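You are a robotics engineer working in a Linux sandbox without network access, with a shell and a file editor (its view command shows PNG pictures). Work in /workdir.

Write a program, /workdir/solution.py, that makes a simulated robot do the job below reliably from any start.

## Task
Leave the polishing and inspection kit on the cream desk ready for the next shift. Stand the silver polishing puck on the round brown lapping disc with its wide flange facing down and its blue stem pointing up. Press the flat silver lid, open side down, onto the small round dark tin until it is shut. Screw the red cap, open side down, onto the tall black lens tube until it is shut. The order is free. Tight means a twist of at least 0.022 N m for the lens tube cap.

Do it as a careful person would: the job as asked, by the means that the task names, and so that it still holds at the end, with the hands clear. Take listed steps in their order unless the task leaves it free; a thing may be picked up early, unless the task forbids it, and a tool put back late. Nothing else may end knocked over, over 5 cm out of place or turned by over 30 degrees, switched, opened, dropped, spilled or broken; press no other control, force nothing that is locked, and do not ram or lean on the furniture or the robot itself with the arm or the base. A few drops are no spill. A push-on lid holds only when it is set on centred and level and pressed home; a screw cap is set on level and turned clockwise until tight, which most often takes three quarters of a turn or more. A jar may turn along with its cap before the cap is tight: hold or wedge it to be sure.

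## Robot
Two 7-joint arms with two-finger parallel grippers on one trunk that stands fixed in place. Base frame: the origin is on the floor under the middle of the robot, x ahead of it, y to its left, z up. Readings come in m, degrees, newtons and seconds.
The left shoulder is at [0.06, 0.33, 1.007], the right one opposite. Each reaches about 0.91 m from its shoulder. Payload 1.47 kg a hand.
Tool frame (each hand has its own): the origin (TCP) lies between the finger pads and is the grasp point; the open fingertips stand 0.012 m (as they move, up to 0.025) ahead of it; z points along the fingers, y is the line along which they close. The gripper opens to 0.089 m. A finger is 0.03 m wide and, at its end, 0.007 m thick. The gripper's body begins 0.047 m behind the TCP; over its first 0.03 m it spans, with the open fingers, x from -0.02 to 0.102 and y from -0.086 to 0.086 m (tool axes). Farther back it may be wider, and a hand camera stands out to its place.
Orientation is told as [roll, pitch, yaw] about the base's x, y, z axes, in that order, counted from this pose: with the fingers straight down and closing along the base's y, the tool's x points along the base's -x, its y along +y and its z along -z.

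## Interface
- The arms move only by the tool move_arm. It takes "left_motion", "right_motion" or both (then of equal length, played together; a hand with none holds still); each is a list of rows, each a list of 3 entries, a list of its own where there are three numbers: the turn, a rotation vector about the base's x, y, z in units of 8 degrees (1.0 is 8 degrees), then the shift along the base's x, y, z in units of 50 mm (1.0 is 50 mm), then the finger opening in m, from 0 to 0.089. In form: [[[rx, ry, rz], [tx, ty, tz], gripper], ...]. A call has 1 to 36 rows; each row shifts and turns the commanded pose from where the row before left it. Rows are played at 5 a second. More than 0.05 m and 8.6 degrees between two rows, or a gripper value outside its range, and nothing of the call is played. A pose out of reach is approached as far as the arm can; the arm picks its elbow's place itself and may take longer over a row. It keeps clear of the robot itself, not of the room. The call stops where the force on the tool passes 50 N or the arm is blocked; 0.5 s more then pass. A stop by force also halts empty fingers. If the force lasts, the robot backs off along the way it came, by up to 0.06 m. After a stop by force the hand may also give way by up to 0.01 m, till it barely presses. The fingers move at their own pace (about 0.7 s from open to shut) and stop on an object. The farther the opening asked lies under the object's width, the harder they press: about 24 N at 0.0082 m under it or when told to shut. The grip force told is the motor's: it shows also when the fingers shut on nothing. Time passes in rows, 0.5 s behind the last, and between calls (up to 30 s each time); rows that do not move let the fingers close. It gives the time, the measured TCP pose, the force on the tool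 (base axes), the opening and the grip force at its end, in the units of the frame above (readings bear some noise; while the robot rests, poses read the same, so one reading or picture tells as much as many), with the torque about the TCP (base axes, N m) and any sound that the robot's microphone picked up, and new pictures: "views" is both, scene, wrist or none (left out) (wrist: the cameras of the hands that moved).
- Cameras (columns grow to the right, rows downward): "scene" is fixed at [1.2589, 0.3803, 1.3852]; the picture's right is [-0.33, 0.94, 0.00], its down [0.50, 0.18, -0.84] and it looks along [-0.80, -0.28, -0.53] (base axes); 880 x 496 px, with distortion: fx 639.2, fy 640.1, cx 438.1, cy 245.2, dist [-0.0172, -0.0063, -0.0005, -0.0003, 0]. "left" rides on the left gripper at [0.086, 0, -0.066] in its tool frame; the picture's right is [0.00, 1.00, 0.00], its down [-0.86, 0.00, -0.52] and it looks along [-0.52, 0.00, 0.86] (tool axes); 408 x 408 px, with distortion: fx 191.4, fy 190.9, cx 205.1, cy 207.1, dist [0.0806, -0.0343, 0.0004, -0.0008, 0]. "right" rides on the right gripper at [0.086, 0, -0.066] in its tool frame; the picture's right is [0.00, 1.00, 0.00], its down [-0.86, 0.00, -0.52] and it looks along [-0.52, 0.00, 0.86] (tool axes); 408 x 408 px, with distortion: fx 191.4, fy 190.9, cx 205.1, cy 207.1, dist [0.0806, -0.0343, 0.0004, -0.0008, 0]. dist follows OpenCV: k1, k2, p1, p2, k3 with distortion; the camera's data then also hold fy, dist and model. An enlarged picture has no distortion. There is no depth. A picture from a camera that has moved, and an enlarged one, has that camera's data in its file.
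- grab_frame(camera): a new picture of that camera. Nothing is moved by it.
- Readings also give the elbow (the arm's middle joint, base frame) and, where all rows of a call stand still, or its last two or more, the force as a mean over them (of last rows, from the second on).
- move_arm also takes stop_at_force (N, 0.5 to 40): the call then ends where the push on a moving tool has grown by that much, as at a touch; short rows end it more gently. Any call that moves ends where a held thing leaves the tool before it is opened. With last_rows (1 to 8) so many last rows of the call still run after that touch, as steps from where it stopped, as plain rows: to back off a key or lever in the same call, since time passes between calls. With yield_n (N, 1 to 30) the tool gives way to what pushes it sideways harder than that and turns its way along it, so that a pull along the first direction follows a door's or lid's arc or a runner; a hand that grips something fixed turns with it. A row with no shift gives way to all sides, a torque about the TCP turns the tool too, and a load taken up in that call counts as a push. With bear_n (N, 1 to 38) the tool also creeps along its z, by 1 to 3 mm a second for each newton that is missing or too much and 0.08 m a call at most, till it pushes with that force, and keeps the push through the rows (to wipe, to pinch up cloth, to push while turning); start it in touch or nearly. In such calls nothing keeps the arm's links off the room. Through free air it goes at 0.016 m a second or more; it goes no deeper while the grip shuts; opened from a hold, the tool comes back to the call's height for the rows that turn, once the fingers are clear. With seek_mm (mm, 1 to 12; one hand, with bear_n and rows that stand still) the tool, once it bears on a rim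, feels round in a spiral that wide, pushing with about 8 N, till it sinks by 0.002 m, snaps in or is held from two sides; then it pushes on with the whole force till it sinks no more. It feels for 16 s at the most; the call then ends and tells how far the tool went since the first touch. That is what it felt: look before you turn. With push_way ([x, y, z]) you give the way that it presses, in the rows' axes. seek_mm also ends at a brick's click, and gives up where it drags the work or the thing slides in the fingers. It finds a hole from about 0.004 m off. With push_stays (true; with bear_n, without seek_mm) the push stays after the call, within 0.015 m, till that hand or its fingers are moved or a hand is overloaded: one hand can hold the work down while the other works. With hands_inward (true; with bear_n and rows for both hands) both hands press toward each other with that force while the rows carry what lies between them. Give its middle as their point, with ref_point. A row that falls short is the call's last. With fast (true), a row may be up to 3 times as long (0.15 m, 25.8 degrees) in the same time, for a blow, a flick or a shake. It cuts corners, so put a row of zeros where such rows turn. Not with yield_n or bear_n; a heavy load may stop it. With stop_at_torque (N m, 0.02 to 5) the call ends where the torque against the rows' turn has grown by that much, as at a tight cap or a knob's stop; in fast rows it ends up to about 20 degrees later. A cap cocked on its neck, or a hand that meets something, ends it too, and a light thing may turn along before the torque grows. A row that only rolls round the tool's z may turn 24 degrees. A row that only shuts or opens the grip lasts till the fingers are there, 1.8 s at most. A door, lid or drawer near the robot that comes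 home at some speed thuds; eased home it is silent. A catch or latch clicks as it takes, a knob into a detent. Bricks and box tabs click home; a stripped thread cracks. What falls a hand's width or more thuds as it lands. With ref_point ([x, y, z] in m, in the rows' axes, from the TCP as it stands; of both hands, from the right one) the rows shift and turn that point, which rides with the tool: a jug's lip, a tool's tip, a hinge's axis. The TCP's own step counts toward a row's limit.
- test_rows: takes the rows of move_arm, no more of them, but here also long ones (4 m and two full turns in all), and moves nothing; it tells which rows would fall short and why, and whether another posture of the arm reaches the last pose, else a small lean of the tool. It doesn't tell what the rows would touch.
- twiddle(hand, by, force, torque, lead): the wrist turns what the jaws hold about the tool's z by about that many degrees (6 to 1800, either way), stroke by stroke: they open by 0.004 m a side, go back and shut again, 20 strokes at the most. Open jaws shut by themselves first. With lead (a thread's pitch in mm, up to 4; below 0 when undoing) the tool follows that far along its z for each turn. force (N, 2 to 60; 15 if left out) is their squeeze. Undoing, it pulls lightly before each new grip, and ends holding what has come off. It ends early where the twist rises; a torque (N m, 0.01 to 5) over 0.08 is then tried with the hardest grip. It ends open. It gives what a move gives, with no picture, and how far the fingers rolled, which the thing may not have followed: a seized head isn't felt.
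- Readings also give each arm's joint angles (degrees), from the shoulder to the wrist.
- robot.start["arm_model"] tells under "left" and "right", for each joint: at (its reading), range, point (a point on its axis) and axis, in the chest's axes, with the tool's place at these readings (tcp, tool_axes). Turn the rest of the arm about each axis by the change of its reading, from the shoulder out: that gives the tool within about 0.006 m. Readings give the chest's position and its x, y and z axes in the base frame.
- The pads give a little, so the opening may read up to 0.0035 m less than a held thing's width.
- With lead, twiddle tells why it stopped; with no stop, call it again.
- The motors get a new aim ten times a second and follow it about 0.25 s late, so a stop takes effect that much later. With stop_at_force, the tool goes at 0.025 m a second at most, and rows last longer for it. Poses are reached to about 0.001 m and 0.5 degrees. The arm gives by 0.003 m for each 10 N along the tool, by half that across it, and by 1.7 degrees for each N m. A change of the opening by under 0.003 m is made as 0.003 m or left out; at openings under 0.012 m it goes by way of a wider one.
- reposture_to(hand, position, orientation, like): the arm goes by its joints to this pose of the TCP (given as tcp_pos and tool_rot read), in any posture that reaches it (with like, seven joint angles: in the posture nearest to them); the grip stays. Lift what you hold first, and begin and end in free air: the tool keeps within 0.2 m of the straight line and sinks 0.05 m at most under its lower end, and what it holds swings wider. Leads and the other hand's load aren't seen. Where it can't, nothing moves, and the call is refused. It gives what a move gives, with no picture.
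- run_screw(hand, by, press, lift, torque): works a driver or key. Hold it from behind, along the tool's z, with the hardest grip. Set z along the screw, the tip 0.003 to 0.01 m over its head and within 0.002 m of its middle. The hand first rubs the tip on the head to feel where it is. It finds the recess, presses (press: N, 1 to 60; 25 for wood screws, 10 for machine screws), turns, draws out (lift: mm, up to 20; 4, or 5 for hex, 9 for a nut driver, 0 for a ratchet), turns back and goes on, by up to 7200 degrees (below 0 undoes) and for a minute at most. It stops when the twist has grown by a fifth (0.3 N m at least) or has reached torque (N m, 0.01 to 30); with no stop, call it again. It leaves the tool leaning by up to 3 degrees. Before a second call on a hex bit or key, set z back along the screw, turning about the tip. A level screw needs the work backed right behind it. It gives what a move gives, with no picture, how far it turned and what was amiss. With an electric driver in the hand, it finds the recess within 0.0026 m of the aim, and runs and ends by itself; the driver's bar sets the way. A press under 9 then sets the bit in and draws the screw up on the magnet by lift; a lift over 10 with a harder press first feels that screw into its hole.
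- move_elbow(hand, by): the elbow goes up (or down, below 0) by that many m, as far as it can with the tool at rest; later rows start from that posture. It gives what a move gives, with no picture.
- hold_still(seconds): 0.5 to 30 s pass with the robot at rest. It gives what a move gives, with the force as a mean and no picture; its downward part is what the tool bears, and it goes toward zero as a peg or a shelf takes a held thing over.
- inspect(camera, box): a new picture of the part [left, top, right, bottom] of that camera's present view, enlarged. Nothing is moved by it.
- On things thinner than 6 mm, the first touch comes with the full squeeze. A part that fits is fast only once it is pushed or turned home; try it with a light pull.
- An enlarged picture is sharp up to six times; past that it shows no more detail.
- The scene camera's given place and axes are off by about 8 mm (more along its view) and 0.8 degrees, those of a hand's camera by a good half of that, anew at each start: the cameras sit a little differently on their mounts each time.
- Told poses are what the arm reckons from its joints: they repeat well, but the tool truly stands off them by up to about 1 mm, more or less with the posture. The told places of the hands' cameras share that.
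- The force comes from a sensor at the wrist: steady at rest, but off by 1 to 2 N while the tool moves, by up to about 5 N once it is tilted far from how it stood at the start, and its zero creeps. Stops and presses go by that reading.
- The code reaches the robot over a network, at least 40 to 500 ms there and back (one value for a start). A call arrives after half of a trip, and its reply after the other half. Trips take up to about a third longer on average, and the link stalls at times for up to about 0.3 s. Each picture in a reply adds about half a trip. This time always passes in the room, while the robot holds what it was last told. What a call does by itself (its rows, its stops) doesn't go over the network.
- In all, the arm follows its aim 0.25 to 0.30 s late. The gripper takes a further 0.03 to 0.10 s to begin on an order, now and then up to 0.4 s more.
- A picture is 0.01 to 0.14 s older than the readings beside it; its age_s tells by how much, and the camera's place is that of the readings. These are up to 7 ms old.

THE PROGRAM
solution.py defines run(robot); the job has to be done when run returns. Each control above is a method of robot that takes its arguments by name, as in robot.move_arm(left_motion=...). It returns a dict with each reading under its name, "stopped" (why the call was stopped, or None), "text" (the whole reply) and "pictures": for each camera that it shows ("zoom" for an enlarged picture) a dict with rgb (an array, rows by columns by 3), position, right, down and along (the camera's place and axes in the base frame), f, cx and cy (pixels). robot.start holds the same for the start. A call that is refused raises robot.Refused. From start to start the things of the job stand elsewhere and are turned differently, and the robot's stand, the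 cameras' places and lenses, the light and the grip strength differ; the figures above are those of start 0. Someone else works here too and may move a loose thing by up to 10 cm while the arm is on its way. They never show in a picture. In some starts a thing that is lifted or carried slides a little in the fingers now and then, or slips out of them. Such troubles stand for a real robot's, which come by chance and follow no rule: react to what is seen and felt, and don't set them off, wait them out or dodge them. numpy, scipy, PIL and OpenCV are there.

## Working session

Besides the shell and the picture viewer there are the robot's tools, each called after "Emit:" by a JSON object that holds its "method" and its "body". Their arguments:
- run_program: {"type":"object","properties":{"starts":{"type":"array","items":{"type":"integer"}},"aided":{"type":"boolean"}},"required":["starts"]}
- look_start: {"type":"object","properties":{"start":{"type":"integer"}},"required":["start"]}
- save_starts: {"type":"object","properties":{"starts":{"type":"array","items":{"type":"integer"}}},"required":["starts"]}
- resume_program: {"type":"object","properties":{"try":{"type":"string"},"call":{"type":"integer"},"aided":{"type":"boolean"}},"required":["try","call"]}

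Start 0 reads:
clock: 0.0
left_tcp_pos: [0.4007, 0.5407, 1.0552]
left_tool_rot: [0.0, 0.0, 0.0]
left_ft_force: [0.0, 0.0, 0.0]
left_wrist_torque: [0.0, 0.0, 0.0]
left_finger_gap: 0.0888
left_grip_force: 0.1
left_joint angles: [-36.1, -15.3, 3.8, 118.3, 1.0, 77.0, 147.3]
left_elbow: [0.04, 0.3109, 1.3031]
right_tcp_pos: [0.4616, -0.3114, 1.043]
right_tool_rot: [0.0, 0.0, 0.0]
right_ft_force: [0.0, 0.0, 0.0]
right_wrist_torque: [0.0, 0.0, 0.0]
right_finger_gap: 0.0888
right_grip_force: 0.1
right_joint angles: [65.1, -26.5, -51.2, 119.1, -20.8, 79.0, -158.9]
right_elbow: [0.054, -0.4389, 1.284]
chest position: [-0.0001, -0.0001, 1.0071]
chest axes: [[1.0, -0.0002, 0.0], [0.0002, 1.0, 0.0], [0.0, 0.0, 1.0]]
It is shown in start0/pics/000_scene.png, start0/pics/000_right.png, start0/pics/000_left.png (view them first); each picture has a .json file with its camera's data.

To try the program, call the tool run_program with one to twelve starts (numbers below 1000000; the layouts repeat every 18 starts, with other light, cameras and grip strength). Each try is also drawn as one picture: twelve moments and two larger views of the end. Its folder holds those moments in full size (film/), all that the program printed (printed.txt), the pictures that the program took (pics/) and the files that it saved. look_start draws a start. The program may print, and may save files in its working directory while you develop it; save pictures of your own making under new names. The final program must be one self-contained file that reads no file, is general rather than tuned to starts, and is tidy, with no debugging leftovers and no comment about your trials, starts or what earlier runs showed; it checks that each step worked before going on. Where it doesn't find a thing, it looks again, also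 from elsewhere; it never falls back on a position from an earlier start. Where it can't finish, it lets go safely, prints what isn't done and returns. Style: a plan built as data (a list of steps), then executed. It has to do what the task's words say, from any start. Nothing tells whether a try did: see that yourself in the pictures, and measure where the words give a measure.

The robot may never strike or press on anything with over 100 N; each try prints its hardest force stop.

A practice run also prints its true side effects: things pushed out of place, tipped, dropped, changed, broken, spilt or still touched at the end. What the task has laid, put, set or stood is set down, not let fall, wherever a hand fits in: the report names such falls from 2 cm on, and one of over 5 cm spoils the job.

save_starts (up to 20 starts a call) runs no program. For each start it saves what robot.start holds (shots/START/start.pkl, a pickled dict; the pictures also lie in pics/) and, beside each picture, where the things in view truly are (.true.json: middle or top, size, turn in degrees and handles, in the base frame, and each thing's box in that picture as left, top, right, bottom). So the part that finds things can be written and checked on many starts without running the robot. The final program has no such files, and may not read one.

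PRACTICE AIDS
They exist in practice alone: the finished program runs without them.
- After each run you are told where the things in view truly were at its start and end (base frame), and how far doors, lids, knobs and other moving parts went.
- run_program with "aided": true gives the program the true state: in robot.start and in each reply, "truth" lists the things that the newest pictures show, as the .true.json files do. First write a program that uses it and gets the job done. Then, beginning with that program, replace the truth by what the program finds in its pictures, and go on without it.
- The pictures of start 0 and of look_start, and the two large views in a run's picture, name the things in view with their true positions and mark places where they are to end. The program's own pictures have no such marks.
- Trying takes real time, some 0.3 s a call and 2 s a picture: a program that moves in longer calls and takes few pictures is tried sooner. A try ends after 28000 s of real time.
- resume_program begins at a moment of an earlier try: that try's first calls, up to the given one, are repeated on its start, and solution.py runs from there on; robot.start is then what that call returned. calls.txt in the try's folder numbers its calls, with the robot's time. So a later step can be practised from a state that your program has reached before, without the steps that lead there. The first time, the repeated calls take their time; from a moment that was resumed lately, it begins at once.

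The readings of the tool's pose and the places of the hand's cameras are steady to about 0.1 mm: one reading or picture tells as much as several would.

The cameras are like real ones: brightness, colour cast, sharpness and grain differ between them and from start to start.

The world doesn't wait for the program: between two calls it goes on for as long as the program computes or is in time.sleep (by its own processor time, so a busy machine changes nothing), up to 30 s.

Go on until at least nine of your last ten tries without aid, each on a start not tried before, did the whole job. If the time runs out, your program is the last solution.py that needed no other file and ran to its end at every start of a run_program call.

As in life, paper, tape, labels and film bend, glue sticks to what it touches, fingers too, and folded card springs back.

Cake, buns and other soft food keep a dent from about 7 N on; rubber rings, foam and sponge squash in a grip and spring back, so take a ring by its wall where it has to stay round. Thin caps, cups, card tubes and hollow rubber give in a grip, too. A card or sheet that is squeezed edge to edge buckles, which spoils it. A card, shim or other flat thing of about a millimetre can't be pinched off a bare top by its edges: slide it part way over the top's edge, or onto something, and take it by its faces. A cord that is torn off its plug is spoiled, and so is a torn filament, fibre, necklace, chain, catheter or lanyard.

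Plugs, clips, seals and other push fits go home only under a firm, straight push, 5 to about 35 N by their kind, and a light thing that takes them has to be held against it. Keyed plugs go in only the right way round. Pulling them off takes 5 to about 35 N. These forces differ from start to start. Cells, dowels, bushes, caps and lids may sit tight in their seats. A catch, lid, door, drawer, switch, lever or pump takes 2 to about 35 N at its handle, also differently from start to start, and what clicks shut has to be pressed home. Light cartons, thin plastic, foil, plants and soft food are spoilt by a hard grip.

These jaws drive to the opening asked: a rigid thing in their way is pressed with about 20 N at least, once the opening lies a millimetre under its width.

```bash
cd /workdir; ls -laR . | head -50; cat start0/pics/*.json; nproc; free -g; python -V
```

```text
.:
total 16
drwxr-xr-x  4 agent agent 4096 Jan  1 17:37 .
drwxr-xr-x 22 root  root  4096 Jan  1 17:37 ..
drwxr-xr-x  2 agent agent 4096 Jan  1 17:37 pics
drwxr-xr-x  3 agent agent 4096 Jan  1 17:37 start0

./pics:
total 8
drwxr-xr-x 2 agent agent 4096 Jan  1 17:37 .
drwxr-xr-x 4 agent agent 4096 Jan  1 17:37 ..

./start0:
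total 12
drwxr-xr-x 3 agent agent 4096 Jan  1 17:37 .
drwxr-xr-x 4 agent agent 4096 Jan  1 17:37 ..
drwxr-xr-x 2 agent agent 4096 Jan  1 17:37 pics

./start0/pics:
total 1172
drwxr-xr-x 2 agent agent   4096 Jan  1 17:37 .
drwxr-xr-x 3 agent agent   4096 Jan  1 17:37 ..
-rw-r--r-- 1 agent agent    272 Jan  1  1970 000_left.json
-rw-r--r-- 1 agent agent 251457 Jan  1  1970 000_left.png
-rw-r--r-- 1 agent agent    273 Jan  1  1970 000_right.json
-rw-r--r-- 1 agent agent 247851 Jan  1  1970 000_right.png
-rw-r--r-- 1 agent agent    278 Jan  1  1970 000_scene.json
-rw-r--r-- 1 agent agent 674364 Jan  1  1970 000_scene.png
{"position": [0.3139, 0.5414, 1.122], "right": [0.0003, 1.0, -0.0], "down": [0.8555, -0.0002, 0.5177], "along": [0.5177, -0.0002, -0.8555], "f": 191.4, "cx": 205.1, "cy": 207.1, "fy": 190.9, "dist": [0.0806, -0.0343, 0.0004, -0.0008, 0], "model": "radial", "age_s": 0.038}{"position": [0.375, -0.3101, 1.1097], "right": [0.0004, 1.0, -0.001], "down": [0.8559, 0.0001, 0.5172], "along": [0.5172, -0.001, -0.8559], "f": 191.4, "cx": 205.1, "cy": 207.1, "fy": 190.9, "dist": [0.0806, -0.0343, 0.0004, -0.0008, 0], "model": "radial", "age_s": 0.036}{"position": [1.2589, 0.3803, 1.3852], "right": [-0.3293, 0.9442, 0.0], "down": [0.5049, 0.1761, -0.845], "along": [-0.7979, -0.2783, -0.5347], "f": 639.2, "cx": 438.1, "cy": 245.2, "fy": 640.1, "dist": [-0.0172, -0.0063, -0.0005, -0.0003, 0], "model": "radial", "age_s": 0.048}2
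               total        used        free      shared  buff/cache   available
Mem:               3           0           3           0           0           3
Swap:              0           0           0
Python 3.13.15
```

View /workdir/start0/pics/000_scene.png

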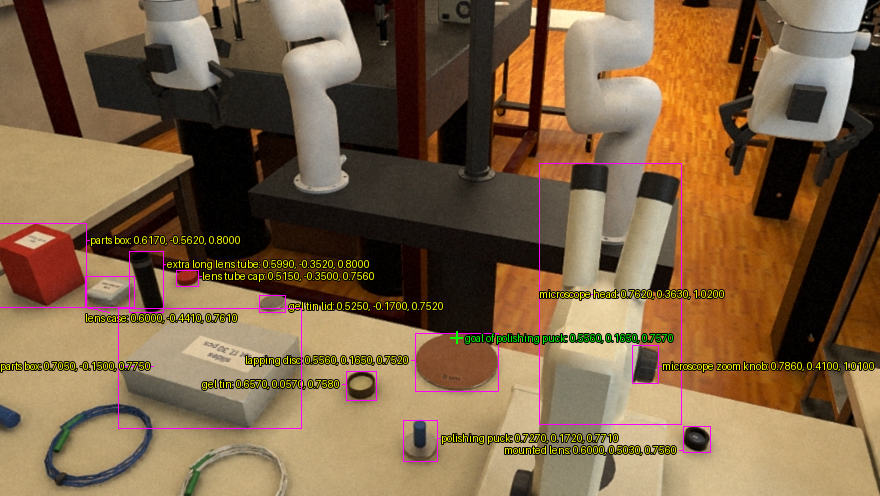

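View /workdir/start0/pics/000_right.png

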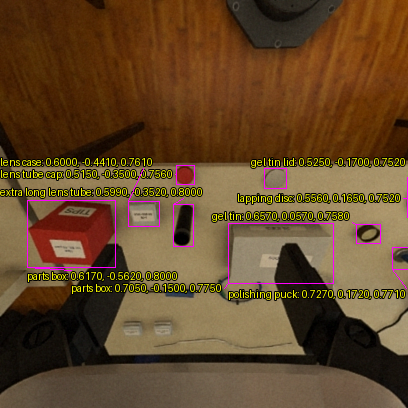

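View /workdir/start0/pics/000_left.png

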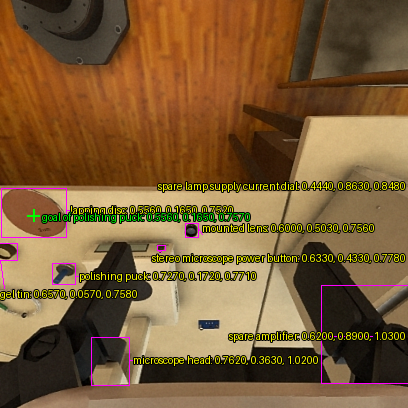

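Emit:
{"method": "save_starts", "body": {"starts": [0,1,2,3,4,5,6,7,8,9,10,11,12,13,14,15,16,17]}}

```text
shots/0: start.pkl, pics/000_scene.true.json, pics/000_right.true.json, pics/000_left.true.json
shots/1: start.pkl, pics/000_scene.true.json, pics/000_right.true.json, pics/000_left.true.json
shots/2: start.pkl, pics/000_scene.true.json, pics/000_right.true.json, pics/000_left.true.json
shots/3: start.pkl, pics/000_scene.true.json, pics/000_right.true.json, pics/000_left.true.json
shots/4: start.pkl, pics/000_scene.true.json, pics/000_right.true.json, pics/000_left.true.json
shots/5: start.pkl, pics/000_scene.true.json, pics/000_right.true.json, pics/000_left.true.json
shots/6: start.pkl, pics/000_scene.true.json, pics/000_right.true.json, pics/000_left.true.json
shots/7: start.pkl, pics/000_scene.true.json, pics/000_right.true.json, pics/000_left.true.json
shots/8: start.pkl, pics/000_scene.true.json, pics/000_right.true.json, pics/000_left.true.json
shots/9: start.pkl, pics/000_scene.true.json, pics/000_right.true.json, pics/000_left.true.json
shots/10: start.pkl, pics/000_scene.true.json, pics/000_right.true.json, pics/000_left.true.json
shots/11: start.pkl, pics/000_scene.true.json, pics/000_right.true.json, pics/000_left.true.json
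shots/12: start.pkl, pics/000_scene.true.json, pics/000_right.true.json, pics/000_left.true.json
shots/13: start.pkl, pics/000_scene.true.json, pics/000_right.true.json, pics/000_left.true.json
shots/14: start.pkl, pics/000_scene.true.json, pics/000_right.true.json, pics/000_left.true.json
shots/15: start.pkl, pics/000_scene.true.json, pics/000_right.true.json, pics/000_left.true.json
shots/16: start.pkl, pics/000_scene.true.json, pics/000_right.true.json, pics/000_left.true.json
shots/17: start.pkl, pics/000_scene.true.json, pics/000_right.true.json, pics/000_left.true.json
```

```bash
cd /workdir; ls shots/0 shots/0/pics; cat shots/0/pics/000_scene.true.json; echo; python -c "
import pickle
d=pickle.load(open('shots/0/start.pkl','rb'))
for k,v in d.items():
    if k=='pictures':
        for c,p in v.items():
            print(c,{a:(b if a!='rgb' else b.shape) for a,b in p.items()})
    else: print(k,repr(v))
"
python - <<E
from PIL import Image
for b in range(3):
    im=Image.new('RGB',(1760,496*3))
    for i in range(6):
        im.paste(Image.open(f'shots/{b*6+i}/pics/000_scene.png'),((i%2)*880,(i//2)*496))
    im.save(f'/tmp/m{b}.png')
E
```

```text
shots/0:
pics
start.pkl

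shots/0/pics:
000_left.json
000_left.png
000_left.true.json
000_right.json
000_right.png
000_right.true.json
000_scene.json
000_scene.png
000_scene.true.json
{"time_s": 0.0, "things": [{"name": "polishing puck", "centre": [0.727, 0.172, 0.771], "size": [0.042, 0.042, 0.043], "yaw": 160.0, "tilt": 0, "foot_top_z": [0.75, 0.793], "box": [403, 420, 437, 461]}, {"name": "lapping disc", "centre": [0.556, 0.165, 0.752], "size": [0.12, 0.12, 0.004], "yaw": 98.0, "tilt": 0, "foot_top_z": [0.75, 0.754], "box": [415, 333, 498, 391]}, {"name": "gel tin", "centre": [0.657, 0.057, 0.758], "size": [0.041, 0.041, 0.016], "yaw": -41.0, "tilt": 0, "foot_top_z": [0.75, 0.766], "box": [346, 371, 376, 400]}, {"name": "extra long lens tube", "centre": [0.599, -0.352, 0.8], "size": [0.029, 0.029, 0.1], "yaw": -142.0, "tilt": 0, "foot_top_z": [0.75, 0.85], "box": [129, 251, 163, 312]}, {"name": "lens tube cap", "centre": [0.515, -0.35, 0.756], "size": [0.035, 0.035, 0.012], "yaw": -90.0, "tilt": 0, "foot_top_z": [0.75, 0.762], "box": [176, 270, 198, 286]}, {"name": "gel tin lid", "centre": [0.525, -0.17, 0.752], "size": [0.041, 0.041, 0.005], "yaw": -90.0, "tilt": 0, "foot_top_z": [0.75, 0.755], "box": [259, 295, 285, 312]}, {"name": "lens case", "centre": [0.6, -0.441, 0.761], "size": [0.055, 0.055, 0.021], "yaw": -90.0, "tilt": 0, "foot_top_z": [0.75, 0.771], "box": [85, 276, 134, 307]}, {"name": "mounted lens", "centre": [0.6, 0.503, 0.756], "size": [0.029, 0.029, 0.013], "yaw": -90.0, "tilt": 0, "foot_top_z": [0.75, 0.763], "box": [683, 426, 710, 452]}, {"name": "stereo microscope power button", "centre": [0.633, 0.433, 0.778], "handles": [[0.63, 0.433, 0.778]], "moves": "slides", "axis": [1.0, 0.0, 0.0], "now": -0.0, "shut_open": [0.0, 0.002]}, {"name": "parts box", "centre": [0.617, -0.562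, 0.8], "size": [0.09, 0.08, 0.1], "yaw": -96.0, "tilt": 0, "foot_top_z": [0.75, 0.85], "box": [-8, 223, 86, 307]}, {"name": "spare lamp supply current dial", "centre": [0.444, 0.863, 0.848], "handles": [[0.443, 0.864, 0.848]], "moves": "turns", "axis": [0.95, -0.31, 0.0], "pivot": [0.453, 0.86, 0.848], "now": 0.0, "shut_open": [0.0, 180.0]}, {"name": "parts box", "centre": [0.705, -0.15, 0.775], "size": [0.2, 0.14, 0.05], "yaw": -90.0, "tilt": 0, "foot_top_z": [0.75, 0.8], "box": [118, 308, 301, 428]}, {"name": "microscope head", "centre": [0.762, 0.363, 1.02], "moves": "slides", "axis": [0.0, 0.0, 1.0], "now": 0.0238, "shut_open": [0.0, 0.024], "box": [539, 163, 681, 424]}, {"name": "microscope zoom knob", "centre": [0.786, 0.41, 1.01], "handles": [[0.786, 0.412, 1.01]], "moves": "turns", "axis": [0.0, -1.0, 0.0], "pivot": [0.786, 0.401, 1.01], "now": 0.0, "shut_open": [0.0, 120.0], "box": [632, 345, 658, 383]}, {"name": "spare amplifier", "centre": [0.62, 0.89, 1.03], "size": [0.23, 0.3, 0.16], "yaw": -108.0, "tilt": 0, "foot_top_z": [0.95, 1.11]}]}
stopped None
text 'clock: 0.0\nleft_tcp_pos: [0.4007, 0.5407, 1.0552]\nleft_tool_rot: [0.0, 0.0, 0.0]\nleft_ft_force: [0.0, 0.0, 0.0]\nleft_wrist_torque: [0.0, 0.0, 0.0]\nleft_finger_gap: 0.0888\nleft_grip_force: 0.1\nleft_joint angles: [-36.1, -15.3, 3.8, 118.3, 1.0, 77.0, 147.3]\nleft_elbow: [0.04, 0.3109, 1.3031]\nright_tcp_pos: [0.4616, -0.3114, 1.043]\nright_tool_rot: [0.0, 0.0, 0.0]\nright_ft_force: [0.0, 0.0, 0.0]\nright_wrist_torque: [0.0, 0.0, 0.0]\nright_finger_gap: 0.0888\nright_grip_force: 0.1\nright_joint angles: [65.1, -26.5, -51.2, 119.1, -20.8, 79.0, -158.9]\nright_elbow: [0.054, -0.4389, 1.284]\nchest position: [-0.0001, -0.0001, 1.0071]\nchest axes: [[1.0, -0.0002, 0.0], [0.0002, 1.0, 0.0], [0.0, 0.0, 1.0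]]'
clock 0.0
left_tcp_pos [0.4007, 0.5407, 1.0552]
left_tool_rot [0.0, 0.0, 0.0]
left_ft_force [0.0, 0.0, 0.0]
left_wrist_torque [0.0, 0.0, 0.0]
left_finger_gap 0.0888
left_grip_force 0.1
left_joint angles [-36.1, -15.3, 3.8, 118.3, 1.0, 77.0, 147.3]
left_elbow [0.04, 0.3109, 1.3031]
right_tcp_pos [0.4616, -0.3114, 1.043]
right_tool_rot [0.0, 0.0, 0.0]
right_ft_force [0.0, 0.0, 0.0]
right_wrist_torque [0.0, 0.0, 0.0]
right_finger_gap 0.0888
right_grip_force 0.1
right_joint angles [65.1, -26.5, -51.2, 119.1, -20.8, 79.0, -158.9]
right_elbow [0.054, -0.4389, 1.284]
chest position [-0.0001, -0.0001, 1.0071]
chest axes [[1.0, -0.0002, 0.0], [0.0002, 1.0, 0.0], [0.0, 0.0, 1.0]]
scene {'position': array([1.2589, 0.3803, 1.3852]), 'right': array([-0.3293,  0.9442,  0.    ]), 'down': array([ 0.5049,  0.1761, -0.845 ]), 'along': array([-0.7979, -0.2783, -0.5347]), 'f': 639.2, 'cx': 438.1, 'cy': 245.2, 'fy': 640.1, 'dist': array([-0.0172, -0.0063, -0.0005, -0.0003,  0.    ]), 'model': 'radial', 'age_s': 0.048, 'rgb': (496, 880, 3)}
right {'position': array([ 0.375 , -0.3101,  1.1097]), 'right': array([ 4.e-04,  1.e+00, -1.e-03]), 'down': array([8.559e-01, 1.000e-04, 5.172e-01]), 'along': array([ 0.5172, -0.001 , -0.8559]), 'f': 191.4, 'cx': 205.1, 'cy': 207.1, 'fy': 190.9, 'dist': array([ 0.0806, -0.0343,  0.0004, -0.0008,  0.    ]), 'model': 'radial', 'age_s': 0.036, 'rgb': (408, 408, 3)}
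left {'position': array([0.3139, 0.5414, 1.122 ]), 'right': array([ 3.e-04,  1.e+00, -0.e+00]), 'down': array([ 8.555e-01, -2.000e-04,  5.177e-01]), 'along': array([ 5.177e-01, -2.000e-04, -8.555e-01]), 'f': 191.4, 'cx': 205.1, 'cy': 207.1, 'fy': 190.9, 'dist': array([ 0.0806, -0.0343,  0.0004, -0.0008,  0.    ]), 'model': 'radial', 'age_s': 0.038, 'rgb': (408, 408, 3)}
arm_model {'left': {'at': [-36.12, -15.33, 3.81, 118.28, 1.04, 77.01, 147.33], 'range': [[-175.0, 175.0], [-116.0, 118.0], [-175.0, 175.0], [-3.0, 181.0], [-175.0, 175.0], [-95.0, 178.0], [-175.0, 175.0]], 'point': [[0.06, 0.33, 0.0], [0.06, 0.33, 0.0], [-0.0026, 0.2843, 0.2826], [0.0403, 0.3113, 0.2964], [0.3366, 0.4997, 0.295], [0.3366, 0.4997, 0.295], [0.4006, 0.5407, 0.198]], 'axis': [[0.0, 0.0, -1.0], [-0.5895, 0.8078, 0.0], [0.2136, 0.1559, -0.9644], [-0.5363, 0.8438, 0.0176], [-0.8203, -0.5261, 0.2246], [-0.5399, 0.8418, -0.0001], [-0.0002, 0.0, 1.0]], 'slides': [False, False, False, False, False, False, False], 'tcp': [0.4006, 0.5407, 0.0482], 'tool_axes': [[-1.0, 0.0, -0.0002], [0.0, 1.0, 0.0], [0.0002, 0.0, -1.0]]}, 'right': {'at': [65.06, -26.5, -51.19, 119.08, -20.78, 79.05, -158.86], 'range': [[-175.0, 175.0], [-116.0, 118.0], [-175.0, 175.0], [-3.0, 181.0], [-175.0, 175.0], [-95.0, 178.0], [-175.0, 175.0]], 'point': [[0.06, -0.33, 0.0], [0.06, -0.33, 0.0], [0.0049, -0.4486, 0.2622], [0.0544, -0.4391, 0.2769], [0.3908, -0.3385, 0.2828], [0.3908, -0.3385, 0.2828], [0.4616, -0.3112, 0.1858]], 'axis': [[0.0, 0.0, 1.0], [-0.9068, 0.4216, 0.0], [-0.1881, -0.4046, 0.8949], [-0.2742, 0.8966, 0.3477], [0.9157, 0.354, -0.1905], [-0.3607, 0.9327, -0.0006], [-0.0003, -0.0007, -1.0]], 'slides': [False, False, False, False, False, False, False], 'tcp': [0.4616, -0.3113, 0.036], 'tool_axes': [[-1.0, 0.0, 0.0003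], [0.0, 1.0, -0.0007], [-0.0003, -0.0007, -1.0]]}}
```

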